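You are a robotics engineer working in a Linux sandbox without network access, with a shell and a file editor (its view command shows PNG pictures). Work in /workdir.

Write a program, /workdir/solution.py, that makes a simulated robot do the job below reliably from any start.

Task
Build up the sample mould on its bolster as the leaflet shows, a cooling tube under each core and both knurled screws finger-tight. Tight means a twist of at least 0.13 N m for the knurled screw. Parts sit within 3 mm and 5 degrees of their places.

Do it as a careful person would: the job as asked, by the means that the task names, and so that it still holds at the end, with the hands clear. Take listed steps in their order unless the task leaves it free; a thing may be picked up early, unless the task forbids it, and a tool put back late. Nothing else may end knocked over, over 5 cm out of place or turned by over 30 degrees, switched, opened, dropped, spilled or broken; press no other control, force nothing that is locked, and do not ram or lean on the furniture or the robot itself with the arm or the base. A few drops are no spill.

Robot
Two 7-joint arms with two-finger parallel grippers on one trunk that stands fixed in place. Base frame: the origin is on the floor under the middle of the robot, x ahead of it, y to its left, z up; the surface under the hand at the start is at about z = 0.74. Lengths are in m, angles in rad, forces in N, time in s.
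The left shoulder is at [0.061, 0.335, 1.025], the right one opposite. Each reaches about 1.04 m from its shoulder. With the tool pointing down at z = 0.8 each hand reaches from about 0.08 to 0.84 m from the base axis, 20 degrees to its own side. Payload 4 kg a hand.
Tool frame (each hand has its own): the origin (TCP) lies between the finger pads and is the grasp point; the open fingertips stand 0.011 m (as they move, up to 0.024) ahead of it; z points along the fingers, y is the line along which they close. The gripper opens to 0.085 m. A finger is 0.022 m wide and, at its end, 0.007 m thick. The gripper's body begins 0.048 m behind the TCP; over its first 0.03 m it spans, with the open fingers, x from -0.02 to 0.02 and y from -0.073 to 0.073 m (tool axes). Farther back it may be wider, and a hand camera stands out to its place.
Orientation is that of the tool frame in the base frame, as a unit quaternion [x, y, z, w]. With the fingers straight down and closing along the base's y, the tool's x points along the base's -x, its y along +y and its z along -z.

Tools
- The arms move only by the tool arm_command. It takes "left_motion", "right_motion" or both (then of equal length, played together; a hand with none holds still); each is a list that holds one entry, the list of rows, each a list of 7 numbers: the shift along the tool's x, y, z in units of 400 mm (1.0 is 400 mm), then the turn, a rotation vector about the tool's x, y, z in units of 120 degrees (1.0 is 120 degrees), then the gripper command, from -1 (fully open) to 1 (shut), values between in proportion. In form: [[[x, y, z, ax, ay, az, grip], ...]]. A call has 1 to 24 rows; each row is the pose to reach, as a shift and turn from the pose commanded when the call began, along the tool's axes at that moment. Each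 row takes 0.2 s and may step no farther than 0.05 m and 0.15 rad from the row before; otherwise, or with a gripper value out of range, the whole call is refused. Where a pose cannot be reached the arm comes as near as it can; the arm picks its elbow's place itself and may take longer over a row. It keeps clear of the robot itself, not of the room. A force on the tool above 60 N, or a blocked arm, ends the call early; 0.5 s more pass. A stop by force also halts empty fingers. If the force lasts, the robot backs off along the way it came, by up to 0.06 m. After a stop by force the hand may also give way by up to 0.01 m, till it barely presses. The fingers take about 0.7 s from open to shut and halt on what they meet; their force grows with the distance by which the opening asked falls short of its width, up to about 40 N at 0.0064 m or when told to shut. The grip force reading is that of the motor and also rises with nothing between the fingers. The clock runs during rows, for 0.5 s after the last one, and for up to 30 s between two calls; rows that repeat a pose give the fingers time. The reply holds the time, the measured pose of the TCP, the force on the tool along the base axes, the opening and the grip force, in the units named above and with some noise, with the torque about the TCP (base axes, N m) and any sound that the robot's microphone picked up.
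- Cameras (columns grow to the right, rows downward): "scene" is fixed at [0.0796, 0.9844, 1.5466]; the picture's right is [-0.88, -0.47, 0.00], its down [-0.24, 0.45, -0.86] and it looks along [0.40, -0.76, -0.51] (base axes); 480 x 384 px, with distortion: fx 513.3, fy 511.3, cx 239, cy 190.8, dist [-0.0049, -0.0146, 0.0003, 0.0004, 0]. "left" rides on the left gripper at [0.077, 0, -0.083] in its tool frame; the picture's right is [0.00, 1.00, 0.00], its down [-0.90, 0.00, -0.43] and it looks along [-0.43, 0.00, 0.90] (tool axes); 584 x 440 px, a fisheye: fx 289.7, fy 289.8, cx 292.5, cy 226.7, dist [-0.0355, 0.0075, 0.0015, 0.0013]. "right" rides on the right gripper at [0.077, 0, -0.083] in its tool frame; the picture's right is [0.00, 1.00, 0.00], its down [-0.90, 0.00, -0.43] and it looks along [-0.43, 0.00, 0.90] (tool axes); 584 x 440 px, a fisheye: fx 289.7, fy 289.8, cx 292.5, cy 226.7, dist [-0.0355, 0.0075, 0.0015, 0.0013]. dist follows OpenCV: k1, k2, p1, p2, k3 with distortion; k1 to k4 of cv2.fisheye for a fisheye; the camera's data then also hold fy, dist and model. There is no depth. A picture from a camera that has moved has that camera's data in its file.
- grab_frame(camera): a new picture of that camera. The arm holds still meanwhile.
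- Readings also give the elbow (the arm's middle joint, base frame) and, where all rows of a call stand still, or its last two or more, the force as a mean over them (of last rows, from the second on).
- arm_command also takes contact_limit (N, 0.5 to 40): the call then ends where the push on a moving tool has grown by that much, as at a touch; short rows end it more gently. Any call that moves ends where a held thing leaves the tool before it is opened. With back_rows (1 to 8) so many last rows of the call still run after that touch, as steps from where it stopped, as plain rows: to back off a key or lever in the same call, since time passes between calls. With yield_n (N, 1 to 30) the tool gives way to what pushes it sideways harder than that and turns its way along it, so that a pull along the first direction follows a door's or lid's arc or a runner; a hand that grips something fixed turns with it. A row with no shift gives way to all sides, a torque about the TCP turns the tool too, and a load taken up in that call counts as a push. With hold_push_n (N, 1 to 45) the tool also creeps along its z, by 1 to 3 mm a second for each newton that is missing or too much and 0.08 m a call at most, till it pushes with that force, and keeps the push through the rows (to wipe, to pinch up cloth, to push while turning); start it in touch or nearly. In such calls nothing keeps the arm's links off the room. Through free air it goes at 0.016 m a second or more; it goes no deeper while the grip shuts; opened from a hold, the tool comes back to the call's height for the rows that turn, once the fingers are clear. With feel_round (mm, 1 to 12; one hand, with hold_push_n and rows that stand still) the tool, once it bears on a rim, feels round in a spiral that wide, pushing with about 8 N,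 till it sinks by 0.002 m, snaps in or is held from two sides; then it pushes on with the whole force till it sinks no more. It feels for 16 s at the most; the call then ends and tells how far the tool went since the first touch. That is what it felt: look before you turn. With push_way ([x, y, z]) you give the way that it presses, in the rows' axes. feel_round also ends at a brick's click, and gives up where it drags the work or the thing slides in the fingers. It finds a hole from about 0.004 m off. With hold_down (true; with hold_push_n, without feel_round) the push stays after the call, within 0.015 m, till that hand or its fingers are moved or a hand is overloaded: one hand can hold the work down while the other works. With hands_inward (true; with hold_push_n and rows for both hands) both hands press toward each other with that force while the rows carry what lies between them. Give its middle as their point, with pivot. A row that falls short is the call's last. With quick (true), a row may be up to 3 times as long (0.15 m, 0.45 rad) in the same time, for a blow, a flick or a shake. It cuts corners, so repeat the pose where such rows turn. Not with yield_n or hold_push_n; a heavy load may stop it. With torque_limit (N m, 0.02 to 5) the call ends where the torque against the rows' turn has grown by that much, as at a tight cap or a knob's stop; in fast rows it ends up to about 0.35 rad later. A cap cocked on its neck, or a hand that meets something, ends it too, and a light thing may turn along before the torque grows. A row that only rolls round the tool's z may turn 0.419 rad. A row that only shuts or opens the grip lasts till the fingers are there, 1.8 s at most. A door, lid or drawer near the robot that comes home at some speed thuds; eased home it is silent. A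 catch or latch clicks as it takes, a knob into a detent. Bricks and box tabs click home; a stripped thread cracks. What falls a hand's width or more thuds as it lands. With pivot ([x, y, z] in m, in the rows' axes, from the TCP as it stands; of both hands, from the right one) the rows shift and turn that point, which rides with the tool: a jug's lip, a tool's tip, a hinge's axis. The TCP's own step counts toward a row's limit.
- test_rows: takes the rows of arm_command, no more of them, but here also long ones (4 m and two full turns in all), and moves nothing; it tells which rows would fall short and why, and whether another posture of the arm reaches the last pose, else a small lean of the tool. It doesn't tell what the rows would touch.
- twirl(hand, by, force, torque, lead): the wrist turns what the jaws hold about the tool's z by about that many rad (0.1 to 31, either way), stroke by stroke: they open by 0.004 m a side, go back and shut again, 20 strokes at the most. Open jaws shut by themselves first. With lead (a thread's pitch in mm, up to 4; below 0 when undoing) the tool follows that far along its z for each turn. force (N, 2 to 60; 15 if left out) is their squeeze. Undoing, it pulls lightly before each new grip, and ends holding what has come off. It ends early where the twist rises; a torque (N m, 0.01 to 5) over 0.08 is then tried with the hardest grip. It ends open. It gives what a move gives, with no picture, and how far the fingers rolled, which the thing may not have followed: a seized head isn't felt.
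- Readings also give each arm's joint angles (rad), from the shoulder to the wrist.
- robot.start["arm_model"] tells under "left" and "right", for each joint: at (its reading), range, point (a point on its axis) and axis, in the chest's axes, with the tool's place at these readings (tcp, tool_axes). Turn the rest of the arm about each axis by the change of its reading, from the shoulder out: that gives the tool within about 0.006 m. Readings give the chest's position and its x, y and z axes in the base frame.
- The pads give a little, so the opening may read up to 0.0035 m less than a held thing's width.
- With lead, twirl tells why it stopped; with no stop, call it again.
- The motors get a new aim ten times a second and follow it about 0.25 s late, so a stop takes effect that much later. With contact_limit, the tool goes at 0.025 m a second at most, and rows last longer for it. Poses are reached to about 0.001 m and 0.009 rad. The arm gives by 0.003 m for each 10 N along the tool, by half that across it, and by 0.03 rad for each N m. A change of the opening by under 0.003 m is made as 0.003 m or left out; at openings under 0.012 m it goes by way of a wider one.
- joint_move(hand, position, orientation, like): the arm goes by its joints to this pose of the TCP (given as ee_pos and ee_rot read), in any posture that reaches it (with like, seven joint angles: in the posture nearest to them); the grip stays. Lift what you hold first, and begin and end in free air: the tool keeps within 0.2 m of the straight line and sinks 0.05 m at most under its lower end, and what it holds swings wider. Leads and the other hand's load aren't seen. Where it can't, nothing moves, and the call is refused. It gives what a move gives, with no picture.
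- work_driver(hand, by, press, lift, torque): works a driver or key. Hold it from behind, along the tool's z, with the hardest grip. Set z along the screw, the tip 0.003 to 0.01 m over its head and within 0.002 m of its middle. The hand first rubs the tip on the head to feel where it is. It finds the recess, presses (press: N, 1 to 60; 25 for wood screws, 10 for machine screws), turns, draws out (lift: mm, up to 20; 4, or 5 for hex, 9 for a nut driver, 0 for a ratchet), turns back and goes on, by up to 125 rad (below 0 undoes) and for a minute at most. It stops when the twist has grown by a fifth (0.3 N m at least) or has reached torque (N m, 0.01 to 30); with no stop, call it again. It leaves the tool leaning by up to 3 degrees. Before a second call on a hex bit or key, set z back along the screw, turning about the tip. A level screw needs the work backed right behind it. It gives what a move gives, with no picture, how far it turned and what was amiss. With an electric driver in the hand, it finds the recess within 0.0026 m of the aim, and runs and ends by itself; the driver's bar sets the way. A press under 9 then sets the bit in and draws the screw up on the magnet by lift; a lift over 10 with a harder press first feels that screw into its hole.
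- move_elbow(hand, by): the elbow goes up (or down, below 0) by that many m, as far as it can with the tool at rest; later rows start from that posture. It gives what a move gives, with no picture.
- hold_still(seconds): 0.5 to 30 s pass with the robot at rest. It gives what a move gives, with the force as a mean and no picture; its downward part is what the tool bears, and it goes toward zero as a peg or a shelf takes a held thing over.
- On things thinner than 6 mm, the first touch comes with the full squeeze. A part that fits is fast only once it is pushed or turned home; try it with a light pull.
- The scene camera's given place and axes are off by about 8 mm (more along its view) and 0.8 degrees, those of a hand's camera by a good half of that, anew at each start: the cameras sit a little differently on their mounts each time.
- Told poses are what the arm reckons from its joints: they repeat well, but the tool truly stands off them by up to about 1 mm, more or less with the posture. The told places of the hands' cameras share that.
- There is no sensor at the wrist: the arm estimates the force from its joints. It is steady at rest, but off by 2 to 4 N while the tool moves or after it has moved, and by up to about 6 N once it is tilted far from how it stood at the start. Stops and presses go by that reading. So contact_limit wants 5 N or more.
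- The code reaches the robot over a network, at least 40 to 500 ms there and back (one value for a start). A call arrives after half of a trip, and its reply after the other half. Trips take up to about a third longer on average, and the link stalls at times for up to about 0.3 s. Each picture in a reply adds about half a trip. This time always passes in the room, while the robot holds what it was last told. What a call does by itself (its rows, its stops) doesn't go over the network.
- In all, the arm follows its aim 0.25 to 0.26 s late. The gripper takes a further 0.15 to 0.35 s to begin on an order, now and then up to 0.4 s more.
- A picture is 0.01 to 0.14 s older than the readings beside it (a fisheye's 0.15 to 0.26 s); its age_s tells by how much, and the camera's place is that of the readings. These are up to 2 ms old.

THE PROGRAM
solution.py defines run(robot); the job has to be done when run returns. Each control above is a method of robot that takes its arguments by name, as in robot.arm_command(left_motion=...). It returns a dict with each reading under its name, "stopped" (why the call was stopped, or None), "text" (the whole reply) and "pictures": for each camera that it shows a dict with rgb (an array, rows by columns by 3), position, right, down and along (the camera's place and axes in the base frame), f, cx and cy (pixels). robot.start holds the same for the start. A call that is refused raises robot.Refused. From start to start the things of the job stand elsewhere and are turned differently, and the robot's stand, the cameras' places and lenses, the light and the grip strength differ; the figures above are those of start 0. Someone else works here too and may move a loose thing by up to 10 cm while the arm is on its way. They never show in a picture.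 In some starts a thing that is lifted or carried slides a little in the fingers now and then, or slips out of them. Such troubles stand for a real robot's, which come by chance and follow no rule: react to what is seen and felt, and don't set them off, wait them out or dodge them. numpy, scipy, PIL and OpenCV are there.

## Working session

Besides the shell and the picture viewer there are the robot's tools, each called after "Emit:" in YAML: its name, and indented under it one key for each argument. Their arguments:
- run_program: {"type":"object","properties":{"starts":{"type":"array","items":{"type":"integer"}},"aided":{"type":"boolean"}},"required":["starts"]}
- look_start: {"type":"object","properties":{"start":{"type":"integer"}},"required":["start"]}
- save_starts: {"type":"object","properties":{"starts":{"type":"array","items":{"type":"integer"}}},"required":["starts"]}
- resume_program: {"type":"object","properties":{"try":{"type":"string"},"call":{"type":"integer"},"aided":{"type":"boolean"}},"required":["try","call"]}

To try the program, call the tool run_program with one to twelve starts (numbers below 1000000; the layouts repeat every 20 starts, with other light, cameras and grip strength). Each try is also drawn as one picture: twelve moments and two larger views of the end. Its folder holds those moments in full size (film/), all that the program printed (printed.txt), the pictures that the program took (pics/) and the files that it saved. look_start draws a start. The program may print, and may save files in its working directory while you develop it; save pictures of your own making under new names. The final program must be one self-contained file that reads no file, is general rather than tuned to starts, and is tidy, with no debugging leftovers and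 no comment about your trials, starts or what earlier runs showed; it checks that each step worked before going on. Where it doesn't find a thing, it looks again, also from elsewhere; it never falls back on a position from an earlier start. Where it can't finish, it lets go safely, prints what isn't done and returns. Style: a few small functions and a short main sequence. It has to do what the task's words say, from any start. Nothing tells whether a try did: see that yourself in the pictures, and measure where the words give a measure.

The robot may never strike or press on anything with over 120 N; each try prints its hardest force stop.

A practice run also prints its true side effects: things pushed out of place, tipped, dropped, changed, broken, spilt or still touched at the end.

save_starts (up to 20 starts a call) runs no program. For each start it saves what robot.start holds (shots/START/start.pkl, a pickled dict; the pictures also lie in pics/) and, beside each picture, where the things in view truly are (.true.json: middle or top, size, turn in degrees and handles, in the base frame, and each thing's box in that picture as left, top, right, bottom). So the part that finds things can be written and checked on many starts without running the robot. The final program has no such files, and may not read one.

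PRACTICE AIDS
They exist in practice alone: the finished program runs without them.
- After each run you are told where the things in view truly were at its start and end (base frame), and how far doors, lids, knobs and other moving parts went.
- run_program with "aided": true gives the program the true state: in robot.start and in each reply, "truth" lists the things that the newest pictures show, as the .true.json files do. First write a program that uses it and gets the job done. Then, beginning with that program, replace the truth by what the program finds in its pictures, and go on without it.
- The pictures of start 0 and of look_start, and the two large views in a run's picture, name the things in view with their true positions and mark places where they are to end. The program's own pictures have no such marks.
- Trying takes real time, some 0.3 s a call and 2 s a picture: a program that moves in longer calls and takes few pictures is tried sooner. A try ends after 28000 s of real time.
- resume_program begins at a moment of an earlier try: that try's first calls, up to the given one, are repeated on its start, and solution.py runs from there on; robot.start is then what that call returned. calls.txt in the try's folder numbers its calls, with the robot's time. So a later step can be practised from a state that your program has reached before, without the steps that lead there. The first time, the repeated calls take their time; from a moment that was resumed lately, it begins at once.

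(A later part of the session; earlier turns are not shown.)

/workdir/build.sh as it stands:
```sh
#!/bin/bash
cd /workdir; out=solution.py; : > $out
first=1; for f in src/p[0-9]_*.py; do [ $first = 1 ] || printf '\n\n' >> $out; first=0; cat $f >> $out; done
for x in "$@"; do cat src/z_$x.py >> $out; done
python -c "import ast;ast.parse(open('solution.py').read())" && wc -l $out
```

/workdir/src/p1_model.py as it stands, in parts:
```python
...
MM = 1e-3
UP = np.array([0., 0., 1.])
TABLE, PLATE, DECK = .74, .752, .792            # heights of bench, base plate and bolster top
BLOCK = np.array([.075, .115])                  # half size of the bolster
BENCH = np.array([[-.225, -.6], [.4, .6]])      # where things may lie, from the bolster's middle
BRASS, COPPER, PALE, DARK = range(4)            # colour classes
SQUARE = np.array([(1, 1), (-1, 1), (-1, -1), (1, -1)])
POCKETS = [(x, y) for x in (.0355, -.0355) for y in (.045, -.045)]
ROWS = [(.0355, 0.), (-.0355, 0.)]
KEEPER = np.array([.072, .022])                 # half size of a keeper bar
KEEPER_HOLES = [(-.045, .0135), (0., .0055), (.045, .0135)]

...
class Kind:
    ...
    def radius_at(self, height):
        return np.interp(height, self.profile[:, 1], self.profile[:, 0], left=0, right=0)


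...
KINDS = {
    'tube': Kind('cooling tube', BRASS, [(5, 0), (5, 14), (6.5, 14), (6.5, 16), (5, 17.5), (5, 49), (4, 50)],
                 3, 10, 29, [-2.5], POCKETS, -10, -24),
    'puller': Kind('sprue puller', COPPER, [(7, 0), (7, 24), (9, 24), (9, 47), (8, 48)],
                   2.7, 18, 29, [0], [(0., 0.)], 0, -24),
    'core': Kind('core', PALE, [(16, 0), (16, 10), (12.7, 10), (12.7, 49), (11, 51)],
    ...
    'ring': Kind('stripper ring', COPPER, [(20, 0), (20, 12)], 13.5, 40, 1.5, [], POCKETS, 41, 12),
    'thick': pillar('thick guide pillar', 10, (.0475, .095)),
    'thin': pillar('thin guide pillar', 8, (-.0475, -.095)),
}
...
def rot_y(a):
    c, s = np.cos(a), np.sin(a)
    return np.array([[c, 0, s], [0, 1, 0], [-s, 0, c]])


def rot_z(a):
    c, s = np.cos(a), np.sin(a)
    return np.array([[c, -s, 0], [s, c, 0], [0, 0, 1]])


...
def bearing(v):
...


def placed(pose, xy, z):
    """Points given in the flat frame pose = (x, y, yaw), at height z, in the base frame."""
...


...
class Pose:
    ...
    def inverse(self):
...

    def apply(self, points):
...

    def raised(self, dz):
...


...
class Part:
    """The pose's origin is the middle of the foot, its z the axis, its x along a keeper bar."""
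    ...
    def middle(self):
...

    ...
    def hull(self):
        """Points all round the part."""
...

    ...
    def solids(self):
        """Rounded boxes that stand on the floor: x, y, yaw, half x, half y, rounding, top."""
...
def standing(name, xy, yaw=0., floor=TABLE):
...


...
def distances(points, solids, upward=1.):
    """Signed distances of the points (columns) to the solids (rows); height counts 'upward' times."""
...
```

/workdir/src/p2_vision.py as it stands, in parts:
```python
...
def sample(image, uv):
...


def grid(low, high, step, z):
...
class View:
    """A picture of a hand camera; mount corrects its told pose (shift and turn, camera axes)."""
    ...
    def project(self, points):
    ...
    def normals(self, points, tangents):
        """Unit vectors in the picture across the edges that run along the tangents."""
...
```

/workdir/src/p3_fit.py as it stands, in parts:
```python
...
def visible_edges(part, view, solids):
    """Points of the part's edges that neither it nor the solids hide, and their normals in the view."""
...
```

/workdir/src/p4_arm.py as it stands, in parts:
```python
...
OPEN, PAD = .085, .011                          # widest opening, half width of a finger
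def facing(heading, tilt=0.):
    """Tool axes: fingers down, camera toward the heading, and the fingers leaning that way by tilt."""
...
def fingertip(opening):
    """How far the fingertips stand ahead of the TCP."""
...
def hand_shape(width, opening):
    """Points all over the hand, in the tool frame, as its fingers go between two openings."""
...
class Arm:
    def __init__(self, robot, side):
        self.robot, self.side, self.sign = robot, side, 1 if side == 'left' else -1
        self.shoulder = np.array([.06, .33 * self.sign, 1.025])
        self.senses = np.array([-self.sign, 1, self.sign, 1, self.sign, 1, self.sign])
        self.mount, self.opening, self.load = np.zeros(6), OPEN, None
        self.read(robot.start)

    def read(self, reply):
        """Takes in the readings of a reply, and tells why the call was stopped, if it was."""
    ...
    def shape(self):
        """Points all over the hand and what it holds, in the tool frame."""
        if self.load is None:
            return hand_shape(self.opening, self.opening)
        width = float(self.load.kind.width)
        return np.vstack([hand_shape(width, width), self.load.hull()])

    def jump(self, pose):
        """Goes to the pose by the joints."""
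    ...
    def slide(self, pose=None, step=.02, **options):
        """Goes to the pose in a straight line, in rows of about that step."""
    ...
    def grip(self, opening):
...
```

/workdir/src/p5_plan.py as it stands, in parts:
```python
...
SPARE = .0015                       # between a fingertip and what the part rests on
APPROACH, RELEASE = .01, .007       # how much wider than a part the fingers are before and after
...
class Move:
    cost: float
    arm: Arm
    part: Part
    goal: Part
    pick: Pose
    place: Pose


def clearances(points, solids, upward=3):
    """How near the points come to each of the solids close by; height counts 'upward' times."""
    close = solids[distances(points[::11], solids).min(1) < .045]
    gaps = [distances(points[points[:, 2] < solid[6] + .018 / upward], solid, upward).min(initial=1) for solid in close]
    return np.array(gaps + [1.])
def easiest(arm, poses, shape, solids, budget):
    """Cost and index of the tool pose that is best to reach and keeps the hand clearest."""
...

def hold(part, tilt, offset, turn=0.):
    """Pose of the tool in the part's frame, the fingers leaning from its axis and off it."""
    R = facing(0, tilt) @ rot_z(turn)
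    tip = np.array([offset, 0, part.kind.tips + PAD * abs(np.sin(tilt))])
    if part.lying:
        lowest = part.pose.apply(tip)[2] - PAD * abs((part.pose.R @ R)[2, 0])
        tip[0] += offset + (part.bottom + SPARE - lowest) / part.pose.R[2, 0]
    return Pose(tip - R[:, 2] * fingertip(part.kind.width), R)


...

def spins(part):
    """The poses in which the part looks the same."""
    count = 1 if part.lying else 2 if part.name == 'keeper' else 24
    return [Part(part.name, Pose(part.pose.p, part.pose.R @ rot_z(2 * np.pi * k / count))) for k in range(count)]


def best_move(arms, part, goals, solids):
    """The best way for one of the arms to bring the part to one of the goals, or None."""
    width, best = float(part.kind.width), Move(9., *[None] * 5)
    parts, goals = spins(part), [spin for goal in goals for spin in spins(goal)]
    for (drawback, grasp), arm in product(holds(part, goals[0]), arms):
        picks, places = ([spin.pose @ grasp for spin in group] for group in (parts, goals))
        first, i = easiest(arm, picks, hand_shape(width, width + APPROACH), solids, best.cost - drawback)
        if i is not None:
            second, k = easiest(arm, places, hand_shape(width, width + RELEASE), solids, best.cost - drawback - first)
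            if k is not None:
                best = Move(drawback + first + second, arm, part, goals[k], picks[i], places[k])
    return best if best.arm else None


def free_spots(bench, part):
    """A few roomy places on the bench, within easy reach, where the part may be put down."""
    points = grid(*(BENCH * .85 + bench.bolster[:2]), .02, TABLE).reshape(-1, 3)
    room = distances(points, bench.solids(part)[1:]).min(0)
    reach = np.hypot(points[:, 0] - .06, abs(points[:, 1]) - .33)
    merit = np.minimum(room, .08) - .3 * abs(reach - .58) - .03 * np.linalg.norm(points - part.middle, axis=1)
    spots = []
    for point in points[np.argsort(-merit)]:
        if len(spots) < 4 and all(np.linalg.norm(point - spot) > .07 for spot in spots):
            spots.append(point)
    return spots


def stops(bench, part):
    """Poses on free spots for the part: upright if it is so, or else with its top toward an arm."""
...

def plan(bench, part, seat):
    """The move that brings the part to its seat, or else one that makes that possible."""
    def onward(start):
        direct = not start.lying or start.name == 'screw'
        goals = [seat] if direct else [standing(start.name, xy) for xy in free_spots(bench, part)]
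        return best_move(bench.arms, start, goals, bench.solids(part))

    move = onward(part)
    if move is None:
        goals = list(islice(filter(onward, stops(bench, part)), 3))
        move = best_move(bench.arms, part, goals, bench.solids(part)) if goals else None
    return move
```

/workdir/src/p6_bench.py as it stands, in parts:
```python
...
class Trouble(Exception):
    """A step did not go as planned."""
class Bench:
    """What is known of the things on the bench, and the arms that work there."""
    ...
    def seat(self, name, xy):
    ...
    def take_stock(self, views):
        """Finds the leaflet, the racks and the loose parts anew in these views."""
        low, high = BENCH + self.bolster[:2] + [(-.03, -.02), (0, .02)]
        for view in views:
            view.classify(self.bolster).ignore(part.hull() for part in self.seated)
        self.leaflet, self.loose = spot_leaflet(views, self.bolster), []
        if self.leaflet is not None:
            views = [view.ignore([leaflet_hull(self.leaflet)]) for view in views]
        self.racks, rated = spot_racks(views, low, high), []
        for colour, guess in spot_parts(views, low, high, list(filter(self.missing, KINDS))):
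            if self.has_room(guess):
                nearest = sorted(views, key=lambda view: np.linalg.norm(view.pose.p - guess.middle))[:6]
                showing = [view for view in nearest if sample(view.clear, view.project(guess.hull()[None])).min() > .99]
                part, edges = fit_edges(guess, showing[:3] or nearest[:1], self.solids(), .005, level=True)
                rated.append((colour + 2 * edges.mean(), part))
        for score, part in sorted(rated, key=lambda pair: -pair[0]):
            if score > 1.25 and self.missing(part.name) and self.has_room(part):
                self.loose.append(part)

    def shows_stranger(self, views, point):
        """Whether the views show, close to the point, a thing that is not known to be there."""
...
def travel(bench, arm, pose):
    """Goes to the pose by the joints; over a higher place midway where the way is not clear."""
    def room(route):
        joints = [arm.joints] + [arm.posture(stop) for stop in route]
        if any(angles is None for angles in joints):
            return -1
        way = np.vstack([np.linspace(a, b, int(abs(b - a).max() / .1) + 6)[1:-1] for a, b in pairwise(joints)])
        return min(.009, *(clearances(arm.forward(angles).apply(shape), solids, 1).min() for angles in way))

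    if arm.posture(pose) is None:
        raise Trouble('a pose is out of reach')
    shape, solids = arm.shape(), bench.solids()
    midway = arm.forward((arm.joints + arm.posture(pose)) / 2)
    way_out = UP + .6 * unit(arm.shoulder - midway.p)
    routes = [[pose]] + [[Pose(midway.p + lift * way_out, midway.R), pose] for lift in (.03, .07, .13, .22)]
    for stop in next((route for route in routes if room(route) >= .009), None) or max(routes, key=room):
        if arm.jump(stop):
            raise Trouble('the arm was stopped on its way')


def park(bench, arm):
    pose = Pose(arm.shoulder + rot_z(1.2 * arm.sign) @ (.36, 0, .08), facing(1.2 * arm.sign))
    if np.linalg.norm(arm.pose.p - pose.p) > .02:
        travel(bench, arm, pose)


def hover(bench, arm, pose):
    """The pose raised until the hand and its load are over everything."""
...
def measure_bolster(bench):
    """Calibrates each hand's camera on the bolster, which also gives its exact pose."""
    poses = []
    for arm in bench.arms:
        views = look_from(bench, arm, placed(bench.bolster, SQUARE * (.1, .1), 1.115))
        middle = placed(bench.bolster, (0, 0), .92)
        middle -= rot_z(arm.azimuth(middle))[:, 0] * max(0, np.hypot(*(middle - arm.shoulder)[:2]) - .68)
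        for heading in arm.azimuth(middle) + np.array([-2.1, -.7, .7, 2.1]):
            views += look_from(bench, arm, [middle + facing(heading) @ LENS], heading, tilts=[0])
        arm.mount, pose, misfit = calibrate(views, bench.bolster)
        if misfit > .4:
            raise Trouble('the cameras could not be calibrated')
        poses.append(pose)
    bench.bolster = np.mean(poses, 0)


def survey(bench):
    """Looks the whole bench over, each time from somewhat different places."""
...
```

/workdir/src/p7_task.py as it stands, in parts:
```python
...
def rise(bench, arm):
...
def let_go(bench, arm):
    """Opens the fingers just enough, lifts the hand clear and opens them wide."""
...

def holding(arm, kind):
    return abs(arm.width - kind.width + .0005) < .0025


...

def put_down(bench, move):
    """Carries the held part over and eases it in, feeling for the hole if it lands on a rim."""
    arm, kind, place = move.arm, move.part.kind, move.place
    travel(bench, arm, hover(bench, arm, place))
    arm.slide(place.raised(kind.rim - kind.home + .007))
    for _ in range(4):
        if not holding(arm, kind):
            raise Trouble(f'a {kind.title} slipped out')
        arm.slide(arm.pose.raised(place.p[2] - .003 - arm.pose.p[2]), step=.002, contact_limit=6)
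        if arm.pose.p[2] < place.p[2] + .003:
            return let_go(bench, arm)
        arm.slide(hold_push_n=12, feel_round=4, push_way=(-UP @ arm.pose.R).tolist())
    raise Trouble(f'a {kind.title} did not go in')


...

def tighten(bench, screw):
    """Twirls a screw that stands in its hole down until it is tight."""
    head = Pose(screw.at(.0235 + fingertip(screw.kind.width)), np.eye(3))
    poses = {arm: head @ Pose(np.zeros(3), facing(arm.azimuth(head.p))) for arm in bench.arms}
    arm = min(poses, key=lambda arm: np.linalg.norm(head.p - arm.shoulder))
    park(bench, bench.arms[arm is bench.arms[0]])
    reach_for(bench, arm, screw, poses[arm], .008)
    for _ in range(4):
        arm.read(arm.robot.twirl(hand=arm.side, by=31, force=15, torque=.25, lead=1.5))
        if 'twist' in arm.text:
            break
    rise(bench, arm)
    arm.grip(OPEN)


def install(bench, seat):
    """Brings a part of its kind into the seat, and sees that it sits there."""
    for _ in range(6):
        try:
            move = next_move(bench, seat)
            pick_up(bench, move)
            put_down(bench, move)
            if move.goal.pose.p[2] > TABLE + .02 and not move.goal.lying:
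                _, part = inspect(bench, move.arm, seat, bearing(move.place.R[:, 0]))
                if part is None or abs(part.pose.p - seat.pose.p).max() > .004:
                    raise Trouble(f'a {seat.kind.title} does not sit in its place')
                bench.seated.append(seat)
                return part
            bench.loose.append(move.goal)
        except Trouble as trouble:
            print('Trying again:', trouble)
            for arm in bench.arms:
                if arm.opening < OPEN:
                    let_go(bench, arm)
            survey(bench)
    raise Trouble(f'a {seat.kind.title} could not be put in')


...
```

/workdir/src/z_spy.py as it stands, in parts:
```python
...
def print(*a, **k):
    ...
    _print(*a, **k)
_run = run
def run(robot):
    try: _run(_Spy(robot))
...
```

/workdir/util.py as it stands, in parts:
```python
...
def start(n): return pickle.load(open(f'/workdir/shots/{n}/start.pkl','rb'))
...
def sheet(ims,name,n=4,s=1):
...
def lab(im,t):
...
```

```bash
cd /workdir; cut -c1-260 runs/011_start6/log.txt | head -60
```

```text
[25 58s] calibrate [0.3, 0.7, -1.0, -6.2, 1.2, 7.0] [519.6, 29.3, -1.6] 0.11
[50 112s] calibrate [1.6, 0.2, -0.2, -4.9, -5.3, -2.9] [520.9, 28.2, -1.4] 0.11
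[105 190s] survey cpu 14 missing {} lying [('screw', [669.0, -170.0]), ('screw', [405.0, -75.0])] leaflet [725.3, 17.1, -34.9] 2
[111 213s] inspect tube shift [-0.7, -0.2, 0.8] slope 90.0 edges [0.65, 0.67] err [-0.6, -1.4, 0.8] tilt 0
[111 213s] PICK tube left cost 0.02 at [467.4, 203.6, 793.5] tilt 0.0 head -15.0 -> [555.8, 73.7, 821.5] 0.0 -30.0
[114 222s]     arm_command l {'contact_limit': 8} [467.3, 203.0, 794.0] F [0.0, -1.0, 1.6] w 0.0205 | 
[116 225s]     held w 0.01
[119 231s]     arm_command l {'contact_limit': 6} [555.4, 75.0, 832.1] F [-0.8, -1.1, 1.7] w 0.01 | stopped in row 8 (left hand): the force on the tool changed 
[120 234s]     arm_command l {'hold_push_n': 12, 'feel_round': 4} [554.9, 75.0, 821.7] F [0.1, -1.0, 1.5] w 0.01 | stopped in row 1 (left hand): it sank and bears again, or is
[120 234s]         left joints allow a turn about the tool's z of: [3.665, -3.84] the left tool went since the first touch: [-0.0009, 0.0003, -0.0109] stopped in row 1 (left hand): it sank and bears again, or is held from two sides; the commanded pose is now t
[121 235s]     arm_command l {'contact_limit': 6} [555.0, 75.0, 821.7] F [-1.4, -0.4, 6.3] w 0.01 | 
[130 246s] inspect tube shift [-0.7, 1.1, -0.9] slope 90.0 edges [0.69, 0.63] err [-0.9, -1.2, -0.9] tilt 0
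[136 254s] inspect tube shift [-0.2, 0.3, -0.7] slope 90.0 edges [0.66, 0.68] err [-0.7, -1.1, -0.7] tilt 0
[136 254s] PICK tube left cost 0.03 at [629.3, 245.9, 793.5] tilt 0.0 head -15.0 -> [555.7, -16.3, 821.5] 0.0 -30.0
[139 263s]     arm_command l {'contact_limit': 8} [629.4, 245.8, 793.9] F [-0.3, -1.1, 1.9] w 0.0205 | 
[141 266s]     held w 0.01
[142 268s]     joint_move l {} [602.5, 94.6, 899.1] F [-1.0, -4.0, 1.2] w 0.0 | stopped (left hand): the held thing left the tool; the comma
[142 268s] PRINT Trying again: the arm was stopped on its way
[201 348s] survey cpu 17 missing {} lying [('tube', [614.0, 103.0]), ('screw', [671.0, -170.0]), ('screw', [405.0, -76.0])] leaflet [725.3, 15.6, -34.9] 2
[207 373s] inspect tube shift [-1.8, 1.5, 0.3] slope 90.0 edges [0.66, 0.66] err [-0.3, -1.3, 0.3] tilt 0
[207 373s] PICK tube left cost 0.09 at [677.3, 57.2, 795.2] tilt 12.0 head -30.0 -> [552.1, -12.7, 823.2] 12.0 -45.0
[210 383s]     arm_command l {'contact_limit': 8} [677.7, 57.2, 795.2] F [-1.4, -0.7, 2.3] w 0.0195 | 
[212 386s]     held w 0.01
[215 393s]     arm_command l {'contact_limit': 6} [552.1, -13.2, 823.1] F [-1.9, -0.7, 3.6] w 0.01 | 
[224 403s] inspect tube shift [-0.0, -0.4, 0.3] slope 90.0 edges [0.69, 0.63] err [-0.3, -0.7, 0.3] tilt 0
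[230 412s] inspect tube shift [-1.2, -0.4, -1.8] slope 90.0 edges [0.63, 0.67] err [0.0, -0.4, -1.8] tilt 0
[230 412s] PICK tube left cost 0.09 at [341.0, 359.6, 793.5] tilt 0.0 head 0.0 -> [484.8, 73.8, 821.5] 0.0 -30.0
[233 424s]     arm_command l {'contact_limit': 8} [341.5, 359.7, 793.7] F [0.5, -0.7, 1.9] w 0.02 | 
[235 427s]     held w 0.01
[238 435s]     arm_command l {'contact_limit': 6} [484.3, 75.1, 821.7] F [-0.4, -0.8, 2.2] w 0.01 | stopped in row 12 (left hand): the force on the tool changed
[247 446s] inspect tube shift [-1.9, 0.9, -1.1] slope 90.0 edges [0.71, 0.6] err [-1.1, -1.3, -1.1] tilt 0
[247 446s] PRINT Trying again: no cooling tube can be reached
[303 524s] survey cpu 12 missing {} lying [('tube', [613.0, 103.0]), ('screw', [671.0, -172.0]), ('screw', [407.0, -76.0])] leaflet [725.3, 17.1, -34.9] 2
[303 524s] PRINT Trying again: no cooling tube can be reached
[359 618s] survey cpu 14 missing {} lying [('tube', [614.0, 103.0]), ('screw', [671.0, -170.0]), ('screw', [404.0, -76.0])] leaflet [725.3, 17.1, -34.9] 2
[359 618s] PRINT Trying again: no cooling tube can be reached
[415 711s] survey cpu 13 missing {} lying [('tube', [614.0, 104.0]), ('screw', [671.0, -170.0]), ('screw', [404.0, -76.0])] leaflet [725.3, 15.6, -34.9] 2
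[415 711s] PRINT Trying again: no cooling tube can be reached
[471 802s] survey cpu 19 missing {} lying [('core', [908.0, 627.0]), ('tube', [614.0, 104.0]), ('screw', [670.0, -172.0]), ('screw', [407.0, -75.0])] leaflet [725.3, 17.1, -34.9] 2
[471 802s] PRINT Trying again: no cooling tube can be reached
[527 899s] survey cpu 21 missing {} lying [('thick', [874.0, 629.0]), ('tube', [614.0, 103.0]), ('screw', [671.0, -171.0]), ('screw', [404.0, -76.0])] leaflet [725.3, 15.6, -34.9] 2
[527 899s] PRINT Trying again: no cooling tube can be reached
[583 997s] survey cpu 13 missing {} lying [('tube', [613.0, 103.0]), ('screw', [671.0, -172.0]), ('screw', [404.0, -75.0])] leaflet [725.3, 15.6, -34.9] 2
[583 997s] PRINT Not done: a cooling tube could not be put in
```

```bash
cd /workdir && cat > t20.py <<'E'
exec(open('dbg.py').read())
cal=pickle.load(open('cal.pkl','rb'))
holes={'p++':(.0355,.045,.0165,0),'p+-':(.0355,-.045,.0165,0),'p-+':(-.0355,.045,.0165,0),'p--':(-.0355,-.045,.0165,0),'t++':(.0355,.045,.0055,-.01),'t--':(-.0355,-.045,.0055,-.01),'s+':(.0355,0,.0055,0),'s-':(-.0355,0,.0055,0),'c':(0,0,.0075,0),'thick':(.0475,.095,.0105,0),'thin':(-.0475,-.095,.0085,0)}
a=np.arange(0,6.28,.15); ring=np.c_[np.cos(a),np.sin(a)]; tan=np.c_[-np.sin(a),np.cos(a),0*a]
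for k,(x,y,r,z) in holes.items():
    res=[]
    for n in range(0,20,2):
      S=survey(n)
      for side in ('left','right'):
        b=cal[n,side][6:9]; V=[View(s['pic'],cal[n,side][:6]) for s in S if s['tag']=='spin' and s['hand']==side]
        q=np.array([x,y,r,z])
        for it in range(2):
            obs=[]
            for v in V:
                P=placed(b,q[:2]+q[2]*ring,DECK+q[3]); nn=v.normals(P,tan); st=np.arange(-4,4.1,.25); L_=v.project(P)[:,None]+st[:,None]*nn[:,None]
                g=abs(ndimage.gaussian_filter1d(sample(v.rgb.mean(-1),L_),3,order=1)); pk=g.argmax(1); ok=(g.max(1)>1.2)&(sample(v.clear,L_).min(1)>.99)&(pk>0)&(pk<32)
                obs.append((v,ok,(v.project(P)+st[pk][:,None]*nn)[ok],nn[ok]))
            f=lambda q:np.concatenate([np.sum((v.project(placed(b,q[:2]+q[2]*ring[ok],DECK+q[3]))-uv)*nn,1) for v,ok,uv,nn in obs]+[[(q[3]-z)*300]])
            q=least_squares(f,q,loss='cauchy',f_scale=.4,x_scale=1e-3).x
        res.append(q*1e3)
    print(k,np.median(res,0).round(2),np.std(res,0).round(2))
E
python t20.py
```

```text
p++ [36.03 46.09 16.96 -2.09] [0.09 0.13 0.09 0.33]
p+- [ 35.97 -46.21  16.91  -2.12] [0.13 0.13 0.11 0.38]
p-+ [-35.98  46.05  17.16  -1.11] [0.1  0.13 0.07 0.31]
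p-- [-36.09 -46.06  17.17  -1.4 ] [0.1  0.11 0.1  0.39]
t++ [ 35.92  46.09   5.45 -12.73] [0.08 0.13 0.09 0.24]
t-- [-36.16 -46.03   5.51 -12.51] [0.08 0.11 0.13 0.19]
s+ [35.94 -0.08  5.62 -1.54] [0.12 0.1  0.12 0.36]
s- [-36.26  -0.04   5.8   -0.85] [0.1  0.1  0.13 0.24]
c [-0.18 -0.09  7.54 -1.07] [0.1  0.11 0.11 0.35]
thick [47.86 95.93 10.42 -0.61] [0.1  0.23 0.14 0.36]
thin [-48.19 -96.17   8.63  -0.5 ] [0.11 0.16 0.15 0.23]
```

View /workdir/runs/011_start6/film.png

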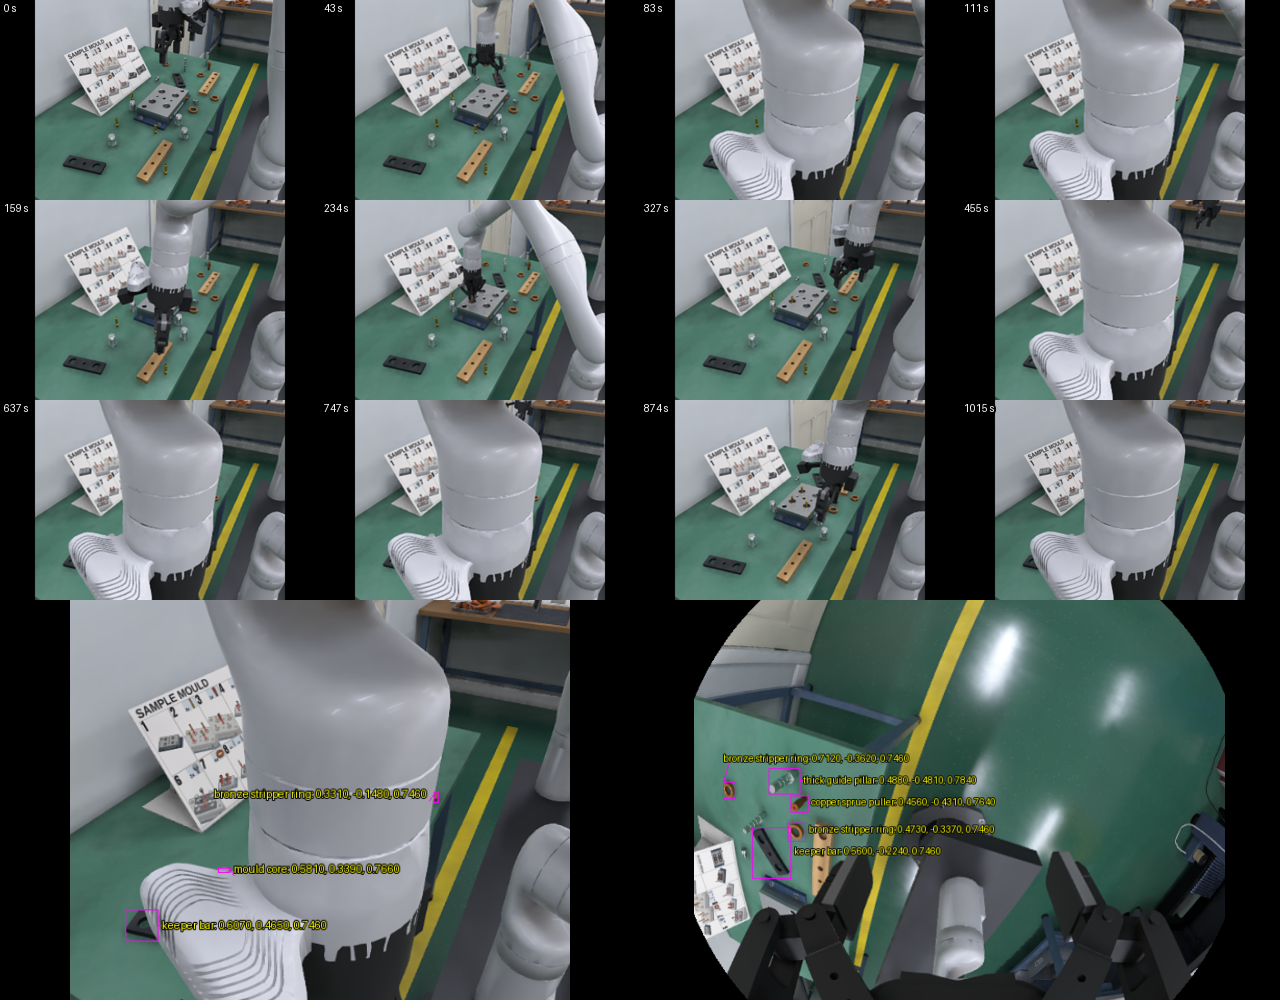

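```bash
cd /workdir && ls runs/011_start6/pics | sed -n '1,6p;200,204p' | tr '\n' ' '; cat runs/011_start6/pics/$(ls runs/011_start6/pics | grep -v true | grep json | sed -n 30p) | head -c 600; echo; sed -n '415,420p' runs/011_start6/calls.txt | cut -c1-200
```

```text
000_left.json 000_left.png 000_right.json 000_right.png 000_scene.json 000_scene.png 388_left.png 392_left.json 392_left.png 395_left.json 395_left.png {"position": [0.3708, 0.2992, 1.1166], "right": [-0.0961, -0.9954, 0.0033], "down": [-0.9335, 0.0912, 0.3468], "along": [-0.3455, 0.0303, -0.938], "f": 289.7, "cx": 292.5, "cy": 226.7, "fy": 289.8, "dist": [-0.0355, 0.0075, 0.0015, 0.0013], "model": "fisheye", "age_s": 0.211}
415 711.2 s grab_frame
416 728.9 s joint_move
417 732.0 s joint_move
418 733.2 s hold_still
419 733.5 s grab_frame
420 736.0 s joint_move
```

```bash
cd /workdir && cat > dbg2.py <<'E'
import time,sys,re,os
for f in ('p1_model','p2_vision','p3_fit','p4_arm','p5_plan','p6_bench'): exec(open(f'/workdir/src/{f}.py').read())
import util; from util import start,truth,save,sheet,lab,pickle,json,glob,Image,all_truth
NM={'brass cooling tube':'tube','mould core':'core','bronze stripper ring':'ring','keeper bar':'keeper','copper sprue puller':'puller','thick guide pillar':'thick','thin guide pillar':'thin','knurled screw':'screw'}
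class Rb: pass
def new_bench(n=0):
    r=Rb(); r.start=start(n%20); return Bench(r)
def run_views(run,a,b):
    cal=[json.loads(m) for m in re.findall(r'calibrate (\[.*?\]) ',open(run+'/log.txt').read())]; V=[]
    for f in sorted(glob.glob(run+'/pics/*.png')):
        k,side=os.path.basename(f)[:-4].split('_')
        if a<=int(k)<=b and side!='scene':
            d=json.load(open(f[:-4]+'.json')); d['rgb']=np.array(Image.open(f).convert('RGB'))
            V.append(View(d,np.array(cal[side=='right'])*1e-3)); V[-1].k=int(k)
    return V
def ev_view(d):
    v=View(dict(rgb=d['rgb'],right=d['R'][:,0],down=d['R'][:,1],along=d['R'][:,2],position=d['p'],f=d['focal'][0],fy=d['focal'][1],cx=d['centre'][0],cy=d['centre'][1],dist=d['dist'])); return v
def draw(view,part,solids,half=40,px=320,c=None):
    s=px/2/half; c=view.project(part.middle if c is None else c)
    im=cv2.warpAffine(np.uint8(view.rgb),np.float32([[s,0,(half-c[0])*s],[0,s,(half-c[1])*s]]),(px,px),flags=cv2.INTER_CUBIC)
    if solids is not None:
        for u in view.project(visible_edges(part,view,solids)[0]): cv2.circle(im,tuple(np.int32(np.rint((u-c+half)*s))),0,(255,0,255),2)
    return im
def topmap(solids,c,half=.1,px=320,pts=None):
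    g=grid(c[:2]-half,c[:2]+half,2*half/px,TABLE)[::-1,::-1]; S=np.array(solids)[1:]
    d=distances(g.reshape(-1,3),S); h=np.where(d<0,S[:,6:7],TABLE).max(0).reshape(g.shape[:2])
    im=cv2.applyColorMap(np.uint8(np.clip((h-TABLE)/.1,0,1)**.6*255),cv2.COLORMAP_VIRIDIS)[...,::-1].copy()
    if pts is not None:
        for p in pts: cv2.circle(im,(int((c[1]+half-p[1])/2/half*px),int((c[0]+half-p[0])/2/half*px)),1,(255,0,0),-1)
    return im[:px,:px]
E
cat > t21.py <<'E'
exec(open('dbg2.py').read())
B=new_bench(6); B.bolster=np.array([.5202,.0288,-.0015]); B.seated=[B.seat('tube',xy) for xy in POCKETS[:3]]
_f=fit_edges; rec=[]
def fit_edges(g,v,s,*a,**k):
    r=_f(g,v,s,*a,**k); rec.append((g,r,v)); return r
_sp=spot_parts; col={}
def spot_parts(*a):
    r=_sp(*a); col.update({id(g):c for c,g in r}); return r
ims=[]
for a,b,nm in ((416,471,'core'),(472,527,'thick')):
    rec.clear(); B.take_stock(run_views('runs/011_start6',a,b))
    L=sorted([(col[id(g)]+2*r[1].mean(),col[id(g)],r,v) for g,r,v in rec if g.name==nm],key=lambda x:-x[0])[:6 if nm=='core' else 3]
    for s,c,(p,e),v in L: print(nm,round(s,2),round(c,2),e.round(2),p.middle.round(3),p.lying,p in B.loose); ims.append(lab(draw(v[0],p,B.solids(p),px=240),f'{s:.2f}'))
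sheet(ims,'fit',5)
E
python t21.py
```

```text
core 2.04 0.75 [0.61 0.64 0.68] [0.634 0.119 0.766] False True
core 2.01 0.72 [0.67 0.58 0.68] [0.581 0.338 0.766] False True
core 1.94 0.66 [0.61 0.62 0.69] [0.355 0.174 0.766] False True
core 1.9 0.65 [0.56 0.66 0.65] [0.409 0.109 0.766] False True
core 0.91 0.38 [0.21 0.24 0.34] [0.76  0.62  0.766] False False
core 0.84 0.33 [0.25 0.25 0.26] [ 0.677 -0.17   0.756] True False
thick 2.04 0.82 [0.66 0.59 0.58] [ 0.489 -0.483  0.784] False True
thick 1.67 0.8 [0.43 0.38 0.51] [ 0.577 -0.344  0.784] False False
thick 1.55 0.38 [0.58] [ 0.897 -0.525  0.784] False False
```

```bash
cd /workdir && cat > ed.py <<'E'
def sub(f,*pairs):
    p=f'/workdir/src/{f}.py'; s=open(p).read()
    for a,b in zip(pairs[::2],pairs[1::2]):
        assert s.count(a)>=1,(f,a[:60]); s=s.replace(a,b)
    open(p,'w').write(s)
def swap(f,start,end,new):
    p=f'/workdir/src/{f}.py'; s=open(p).read(); a=s.index(start); b=s.index(end,a+1) if end else len(s)
    open(p,'w').write(s[:a]+new+s[b:])
E
python - <<'E'
from ed import *
sub('p1_model','(.0355, -.0355)','(.036, -.036)','(.045, -.045)]','(.046, -.046)]','[(.0355, 0.), (-.0355, 0.)]','[(.036, 0.), (-.036, 0.)]',
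 '[(-.045, .0135), (0., .0055), (.045, .0135)]','[(-.046, .0135), (0., .0055), (.046, .0135)]','(.0475, .095)','(.048, .096)','(-.0475, -.095)','(-.048, -.096)',
 '[[-.225, -.6], [.4, .6]])   ','[[-.225, -.585], [.33, .585]])')
sub('p4_arm',"self.mount, self.opening, self.load = np.zeros(6), OPEN, None","self.mount, self.bias = np.zeros(6), np.zeros(3)     # errors of its camera and of its reckoning\n        self.opening, self.load = OPEN, None",
 """        width = float(self.load.kind.width)
        return np.vstack([hand_shape(width, width), self.load.hull()])""","""        return np.vstack([hand_shape(float(self.width), float(self.width)), self.load.hull()])""")
sub('p5_plan',"    goal: Part\n","    goal: Part\n    width: float\n")
swap('p5_plan','def hold(part','def spins','''def hold(part, R, tip, width):
    """Pose of the tool in the part's frame, from its axes and the place of its fingertips."""
    if part.lying:
        corners = placed((0, 0, 0), SQUARE * (PAD, width / 2 + APPROACH), 0) @ R.T + (0, *tip[1:])
        tip = (tip[0] + (part.bottom + SPARE - part.pose.apply(corners)[:, 2].min()) / part.pose.R[2, 0], *tip[1:])
    return Pose(tip - R[:, 2] * fingertip(width), R)


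def axial_holds(part):
    """Holds from the top end, which leave the foot free: drawback, tool axes, fingertips, width."""
    kind, tilts, offsets = part.kind, (0, 12, -12, 24, -24, 36), (0, 4, -4, 7, -7)
    if part.name == 'keeper':
        offsets = (25, -25, 30, -30)
    elif part.lying:
        tilts, offsets = (-32, -26, -38, -20, -44, -14), (0, 3)
    for tilt, offset in product(tilts, offsets):
        R = facing(0, np.radians(tilt))
        yield (.004 * abs(tilt - tilts[0]) + .03 * (abs(offset) - offsets[0]), R,
               (offset * MM, 0, kind.tips + PAD * abs(R[2, 0])), float(kind.width))


def flank_holds(part):
    """Holds on a lying part from above, across it or by its two ends."""
    kind, middle = part.kind, part.kind.height / 2
    for tilt, turn in product((0, 15, -15, 30, -30), np.arange(4) * np.pi / 2):
        R = facing(0, -np.pi / 2) @ rot_z(turn) @ rot_y(np.radians(tilt))
        if abs(R[1, 1]) > .5:
            for along in np.linspace(-.004, kind.height + .004, 9):
                width = 2 * kind.radius_at(along + np.linspace(-.009, .009, 19)).max()
                yield .004 * abs(tilt) + 15 * abs(along - middle) + 30 * (2 * kind.radius - width), R, (0, 0, along), width
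        elif kind.height < OPEN - APPROACH:
            for offset in (0, .005, -.005, .009, -.009):
                yield .4 + .004 * abs(tilt) + 30 * abs(offset), R, (0, offset, middle), float(kind.height)


''')
swap('p5_plan','def best_move','def free_spots','''def best_move(arms, part, goals, solids):
    """The best way for one of the arms to bring the part to one of the goals, or None."""
    ways = sorted(flank_holds(part) if goals[0].lying else axial_holds(part), key=lambda way: way[0])
    parts, goals = spins(part), [spin for goal in goals for spin in spins(goal)]
    best, bound = None, 9.
    for (drawback, R, tip, width), arm in product(ways, arms):
        if drawback >= bound - .05:
            break
        grasp = hold(part, R, tip, width)
        picks, places = ([spin.pose @ grasp for spin in group] for group in (parts, goals))
        first, i = easiest(arm, picks, hand_shape(width, width + APPROACH), solids, bound - drawback)
        if i is not None:
            second, k = easiest(arm, places, hand_shape(width, width + RELEASE), solids, bound - drawback - first)
            if k is not None:
                bound = drawback + first + second
                best = Move(bound, arm, part, goals[k], width, picks[i], places[k])
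    return best


''')
swap('p5_plan','def plan(',None,'''def plan(bench, part, seat):
    """The move that brings the part to the seat, or else nearer to that; if of another kind, out of the way."""
    def move_to(start, goals):
        return best_move(bench.arms, start, goals, bench.solids(part)) if goals else None

    def onward(start):
        direct = not start.lying or start.name == 'screw'
        return move_to(start, [seat] if direct else [standing(start.name, xy) for xy in free_spots(bench, part)])

    if part.name != seat.name:
        return move_to(part, stops(bench, part))
    return onward(part) or move_to(part, list(islice(filter(onward, stops(bench, part)), 3)))
''')
sub('p5_plan','''    place: Pose

''','''    place: Pose

    @property
    def seats(self):
        return self.goal.bottom > TABLE + .02

''')
sub('p6_bench',"rated.append((colour + 2 * edges.mean(), part))","rated.append((colour + 2 * edges.sum() / max(len(edges), 2), part))",
"pose = Pose(arm.shoulder + rot_z(1.2 * arm.sign) @ (.36, 0, .08), facing(1.2 * arm.sign))","pose = Pose(arm.shoulder + rot_z(1.5 * arm.sign) @ (.33, 0, .05), facing(1.5 * arm.sign))",
"""    bench.bolster = np.mean(poses, 0)
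""","""    bench.bolster = np.mean(poses, 0)
    for arm, pose in zip(bench.arms, poses):
        arm.bias[:2] = (pose - bench.bolster)[:2]
""",
"""        if arm.jump(stop):
            raise Trouble('the arm was stopped on its way')""","""        stopped = arm.jump(stop)
        if stopped:
            raise Trouble(stopped)""")
swap('p7_task','def holding','def tighten','''def check_grip(move):
    if abs(move.arm.width - move.width) > .003:
        raise Trouble(f'the {move.part.kind.title} is not in the fingers')


def reach_for(bench, arm, pose, opening):
    """Brings the open fingers down on both sides of a part."""
    arm.grip(opening)
    travel(bench, arm, hover(bench, arm, pose))
    if arm.slide(pose, step=.004, contact_limit=8) and arm.pose.p[2] > pose.p[2] + .002:
        raise Trouble('the fingers met something on their way down')


def pick_up(bench, move):
    arm = move.arm
    park(bench, bench.arms[arm is bench.arms[0]])
    reach_for(bench, arm, move.pick, move.width + APPROACH)
    arm.grip(0)
    check_grip(move)
    bench.loose.remove(move.part)
    arm.load = Part(move.part.name, move.pick.inverse() @ move.part.pose)
    rise(bench, arm)
    check_grip(move)


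def lower(move, place):
    """Lowers the held part till it bears; true if it has come down as far as it should."""
    move.arm.slide(move.arm.pose.raised(place.p[2] - .003 - move.arm.pose.p[2]), step=.002, contact_limit=6)
    check_grip(move)
    return move.arm.pose.p[2] < place.p[2] + .003


def set_down(bench, move, place):
    """Puts the held part down on the bench."""
    travel(bench, move.arm, hover(bench, move.arm, place))
    move.arm.slide(place.raised(.02))
    lower(move, place)
    let_go(bench, move.arm)


def insert(bench, move):
    """Eases the held part into its seat, feeling for the hole if it lands on the rim."""
    arm, kind, place = move.arm, move.part.kind, Pose(move.place.p + move.arm.bias, move.place.R)
    travel(bench, arm, hover(bench, arm, place))
    arm.slide(place.raised(kind.rim - kind.home + .007))
    for _ in range(4):
        if lower(move, place):
            return let_go(bench, arm)
        arm.slide(hold_push_n=12, feel_round=4, push_way=(-UP @ arm.pose.R).tolist())
    rise(bench, arm)
    set_down(bench, move, move.pick)
    raise Trouble(f'the {kind.title} did not go in')


def next_move(bench, seat):
    """The best move toward filling the seat, planned from a close look at the part."""
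    wanted = [part for part in bench.loose if part.name == seat.name]
    moves = filter(None, (plan(bench, part, seat) for part in wanted))
    move = min(moves, key=lambda move: move.cost + 2 * (not move.seats), default=None)
    if move is None:
        gaps = {part: distances(np.vstack([one.hull() for one in wanted]), part.solids()).min()
                for part in bench.loose if wanted and part not in wanted}
        moves = (plan(bench, part, seat) for part in sorted(gaps, key=gaps.get) if gaps[part] < .08)
        move = next(filter(None, moves), None)
    if move is None:
        raise Trouble(f'no {seat.kind.title} can be reached')
    views, part = inspect(bench, move.arm, move.part, bearing(move.pick.R[:, 0]))
    if part is None:
        raise Trouble(f'a {move.part.kind.title} is no longer where it was')
    if abs(part.bottom - TABLE) < .003:
        part = Part(part.name, part.pose.raised(TABLE - part.bottom))
    bench.loose[bench.loose.index(move.part)] = part
    if bench.shows_stranger(views, part.middle):
        raise Trouble('something has been moved')
    return plan(bench, part, seat) or next_move(bench, seat)


''')
sub('p7_task',"reach_for(bench, arm, screw, poses[arm], .008)","reach_for(bench, arm, poses[arm], screw.kind.width + .008)")
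swap('p7_task',"            put_down(bench, move)","        except Trouble","""            if not move.seats:
                set_down(bench, move, move.place)
                bench.loose.append(move.goal)
                continue
            insert(bench, move)
            _, part = inspect(bench, move.arm, seat, bearing(move.place.R[:, 0]))
            if part is None or abs(part.pose.p - seat.pose.p).max() > .004:
                raise Trouble(f'the {seat.kind.title} does not sit in its place')
            bench.seated.append(seat)
            return part
""")
sub('z_spy',"_run = run\n","_sv = survey\ndef survey(b):\n    if b.surveys >= 4: raise SystemError('too many surveys')\n    _sv(b)\n_run = run\n")
E
cat > t14.py <<'E'
exec(open('dbg2.py').read()); exec(open('src/p7_task.py').read())
def inspect(b,a,p,h): return [],p
Bench.shows_stranger=lambda *a:False
def stock(n):
    B=new_bench(n); B.bolster,B.leaflet,B.racks,L=pickle.load(open(f'/tmp/stock{n}.pkl','rb')); B.loose=[Part(k,Pose(p,R)) for k,p,R in L]; return B
def dry(B):
    out=[]
    for name,kind in KINDS.items():
        for xy in kind.seats:
            goal=B.seat(name,xy)
            for tr in range(5):
                try: m=next_move(B,goal)
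                except (Trouble,RecursionError): out.append(f'{name}:NONE{[(p.middle[:2]-B.bolster[:2]).round(3).tolist() for p in B.loose if p.name==name]}'); break
                B.loose.remove(m.part); tl=np.degrees(np.arccos(-m.pick.R[2,2]))
                g=clearances(m.pick.apply(hand_shape(m.width,m.width+APPROACH)),B.solids()).min()*1e3
                if g<3 or not m.seats: out.append(f'{m.part.name}{"" if m.seats else ">"} c{m.cost:.1f} t{tl:.0f} g{g:.1f} w{m.width*1e3:.0f}')
                if m.seats: B.seated.append(goal); break
                B.loose.append(m.goal)
    return out
if __name__=='__main__':
  for n in map(int,sys.argv[1:]):
    t0=time.time(); o=dry(stock(n)); print(n,round(time.time()-t0),' | '.join(o))
E
./build.sh spy; export OMP_NUM_THREADS=1 OPENBLAS_NUM_THREADS=1; timeout 560 python -u t14.py $(seq 0 9) > /tmp/a.txt 2>&1 & timeout 560 python -u t14.py $(seq 10 19) > /tmp/b.txt 2>&1; wait; cat /tmp/a.txt /tmp/b.txt
```

```text
1144 solution.py
0 29 screw c0.8 t55 g2.9 w20 | thin> c0.0 t0 g25.3 w16
1 21 screw> c0.6 t13 g4.4 w20 | screw> c0.7 t2 g4.3 w31
2 14 screw> c0.2 t9 g4.4 w20 | screw> c0.3 t15 g4.3 w20
3 23 
4 12 screw> c0.8 t1 g2.8 w20 | screw c0.8 t58 g1.9 w20
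5 27 screw> c0.2 t16 g4.4 w20 | screw> c0.5 t15 g4.5 w20
6 16 
7 10 screw> c0.2 t15 g4.4 w20 | screw> c0.2 t6 g4.4 w20
8 17 screw> c0.3 t9 g4.5 w20 | screw> c0.4 t1 g4.5 w20
9 10 screw> c0.2 t14 g4.4 w20
10 14 screw> c0.5 t0 g4.5 w20
11 12 screw> c0.3 t11 g4.5 w20
12 7 
13 24 tube c1.1 t12 g0.8 w10 | screw> c0.5 t11 g4.4 w20
14 9 
15 12 screw> c0.7 t4 g4.0 w31
16 15 tube> c0.4 t54 g4.5 w10 | screw> c0.4 t1 g4.5 w20
17 9 screw> c1.1 t32 g2.9 w31
18 16 screw> c0.6 t11 g6.3 w31 | screw> c0.7 t6 g4.5 w20
19 12 
```

Emit:
run_program:
  starts: [12,19]
  aided: true

```text
start 12: the program ran to its end; ended at 715 s after 387 calls; force stops 0; side effects: none; picture: runs/012_start12/film.png
truly, at the start (base frame, m): brass cooling tube middle [0.773, 0.064, 0.765], turned -160.0 degrees; mould core middle [0.638, 0.269, 0.766], turned -135.0 degrees; bronze stripper ring middle [0.798, -0.379, 0.746], turned -98.0 degrees; brass cooling tube middle [0.581, 0.267, 0.765], turned 70.0 degrees; mould core middle [0.624, 0.363, 0.766], turned -102.0 degrees; bronze stripper ring middle [0.616, -0.29, 0.746], turned -67.0 degrees; brass cooling tube middle [0.487, 0.102, 0.765], turned -139.0 degrees; mould core middle [0.55, 0.12, 0.766], turned 102.0 degrees; bronze stripper ring middle [0.485, -0.076, 0.746], turned -16.0 degrees; brass cooling tube middle [0.859, 0.202, 0.765], turned 74.0 degrees; mould core middle [0.464, 0.254, 0.766], turned -130.0 degrees; bronze stripper ring middle [0.724, -0.296, 0.746], turned -45.0 degrees; keeper bar middle [0.703, 0.286, 0.746], turned -87.0 degrees; keeper bar middle [0.706, -0.159, 0.746], turned 20.0 degrees; copper sprue puller middle [0.514, 0.035, 0.764], turned -8.0 degrees; thick guide pillar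 middle [0.648, -0.429, 0.784], turned 20.0 degrees
truly, at the end (base frame, m): mould core middle [0.706, -0.016, 0.806], turned -165.0 degrees; bronze stripper ring middle [0.798, -0.379, 0.746], turned -98.0 degrees; mould core middle [0.706, 0.076, 0.806], turned -135.0 degrees; bronze stripper ring middle [0.616, -0.29, 0.746], turned -67.0 degrees; mould core middle [0.634, -0.016, 0.806], turned 118.0 degrees; bronze stripper ring middle [0.485, -0.076, 0.746], turned -16.0 degrees; mould core middle [0.634, 0.076, 0.806], turned -146.0 degrees; bronze stripper ring middle [0.724, -0.296, 0.746], turned -45.0 degrees; keeper bar middle [0.705, 0.03, 0.798], turned -90.0 degrees; keeper bar middle [0.635, 0.03, 0.798], turned 90.0 degrees; copper sprue puller middle [0.67, 0.03, 0.792], turned -8.0 degrees; thick guide pillar middle [0.648, -0.429, 0.784], turned 20.0 degrees; thin guide pillar middle [0.659, -0.357, 0.784], turned -25.0 degrees; knurled screw middle [0.706, 0.03, 0.806], turned -91.0 degrees; knurled screw middle [0.466, -0.412, 0.75], turned -22.0 degrees
Not done: a pose is out of reach
calls 387 t 715.2 cpu 28

start 19: the program ran to its end; ended at 1268 s after 572 calls; force stops 0; side effects: none; picture: runs/012_start19/film.png
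truly, at the start (base frame, m): brass cooling tube middle [0.688, 0.345, 0.765], turned 57.0 degrees; mould core middle [0.532, 0.53, 0.766], turned 14.0 degrees; bronze stripper ring middle [0.435, -0.068, 0.746], turned 4.0 degrees; brass cooling tube middle [0.637, 0.467, 0.765], turned 138.0 degrees; mould core middle [0.441, 0.086, 0.766], turned -142.0 degrees; bronze stripper ring middle [0.702, -0.204, 0.746], turned 6.0 degrees; brass cooling tube middle [0.389, 0.203, 0.765], turned 7.0 degrees; mould core middle [0.512, 0.332, 0.766], turned -122.0 degrees; bronze stripper ring middle [0.704, -0.141, 0.746], turned -88.0 degrees; brass cooling tube middle [0.385, 0.371, 0.765], turned -57.0 degrees; mould core middle [0.579, 0.411, 0.766], turned -83.0 degrees; bronze stripper ring middle [0.639, -0.37, 0.746], turned 34.0 degrees; keeper bar middle [0.626, 0.273, 0.746], turned 3.0 degrees; keeper bar middle [0.556, -0.162, 0.746], turned 3.0 degrees; copper sprue puller middle [0.423, -0.12, 0.764], turned 101.0 degrees; thick guide pillar middle [0.384, -0.265, 0.784], turned -12.0 degrees
truly, at the end (base frame, m): mould core middle [0.534, 0.076, 0.806], turned -47.0 degrees; bronze stripper ring middle [0.606, 0.076, 0.81], turned -10.0 degrees; mould core middle [0.534, -0.015, 0.806], turned -144.0 degrees; bronze stripper ring middle [0.534, 0.077, 0.81], turned 5.0 degrees; mould core middle [0.606, 0.076, 0.806], turned -151.0 degrees; bronze stripper ring middle [0.534, -0.015, 0.81], turned -43.0 degrees; mould core middle [0.606, -0.016, 0.806], turned -130.0 degrees; bronze stripper ring middle [0.606, -0.015, 0.81], turned 80.0 degrees; keeper bar middle [0.607, 0.03, 0.798], turned -90.0 degrees; keeper bar middle [0.534, 0.031, 0.798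], turned 90.0 degrees; copper sprue puller middle [0.57, 0.03, 0.792], turned 116.0 degrees; thick guide pillar middle [0.618, 0.126, 0.812], turned 33.0 degrees; thin guide pillar middle [0.522, -0.066, 0.812], turned 125.0 degrees; knurled screw middle [0.534, 0.03, 0.8], turned -94.0 degrees; knurled screw middle [0.606, 0.03, 0.8], turned -100.0 degrees
calls 572 t 1267.7 cpu 38
```

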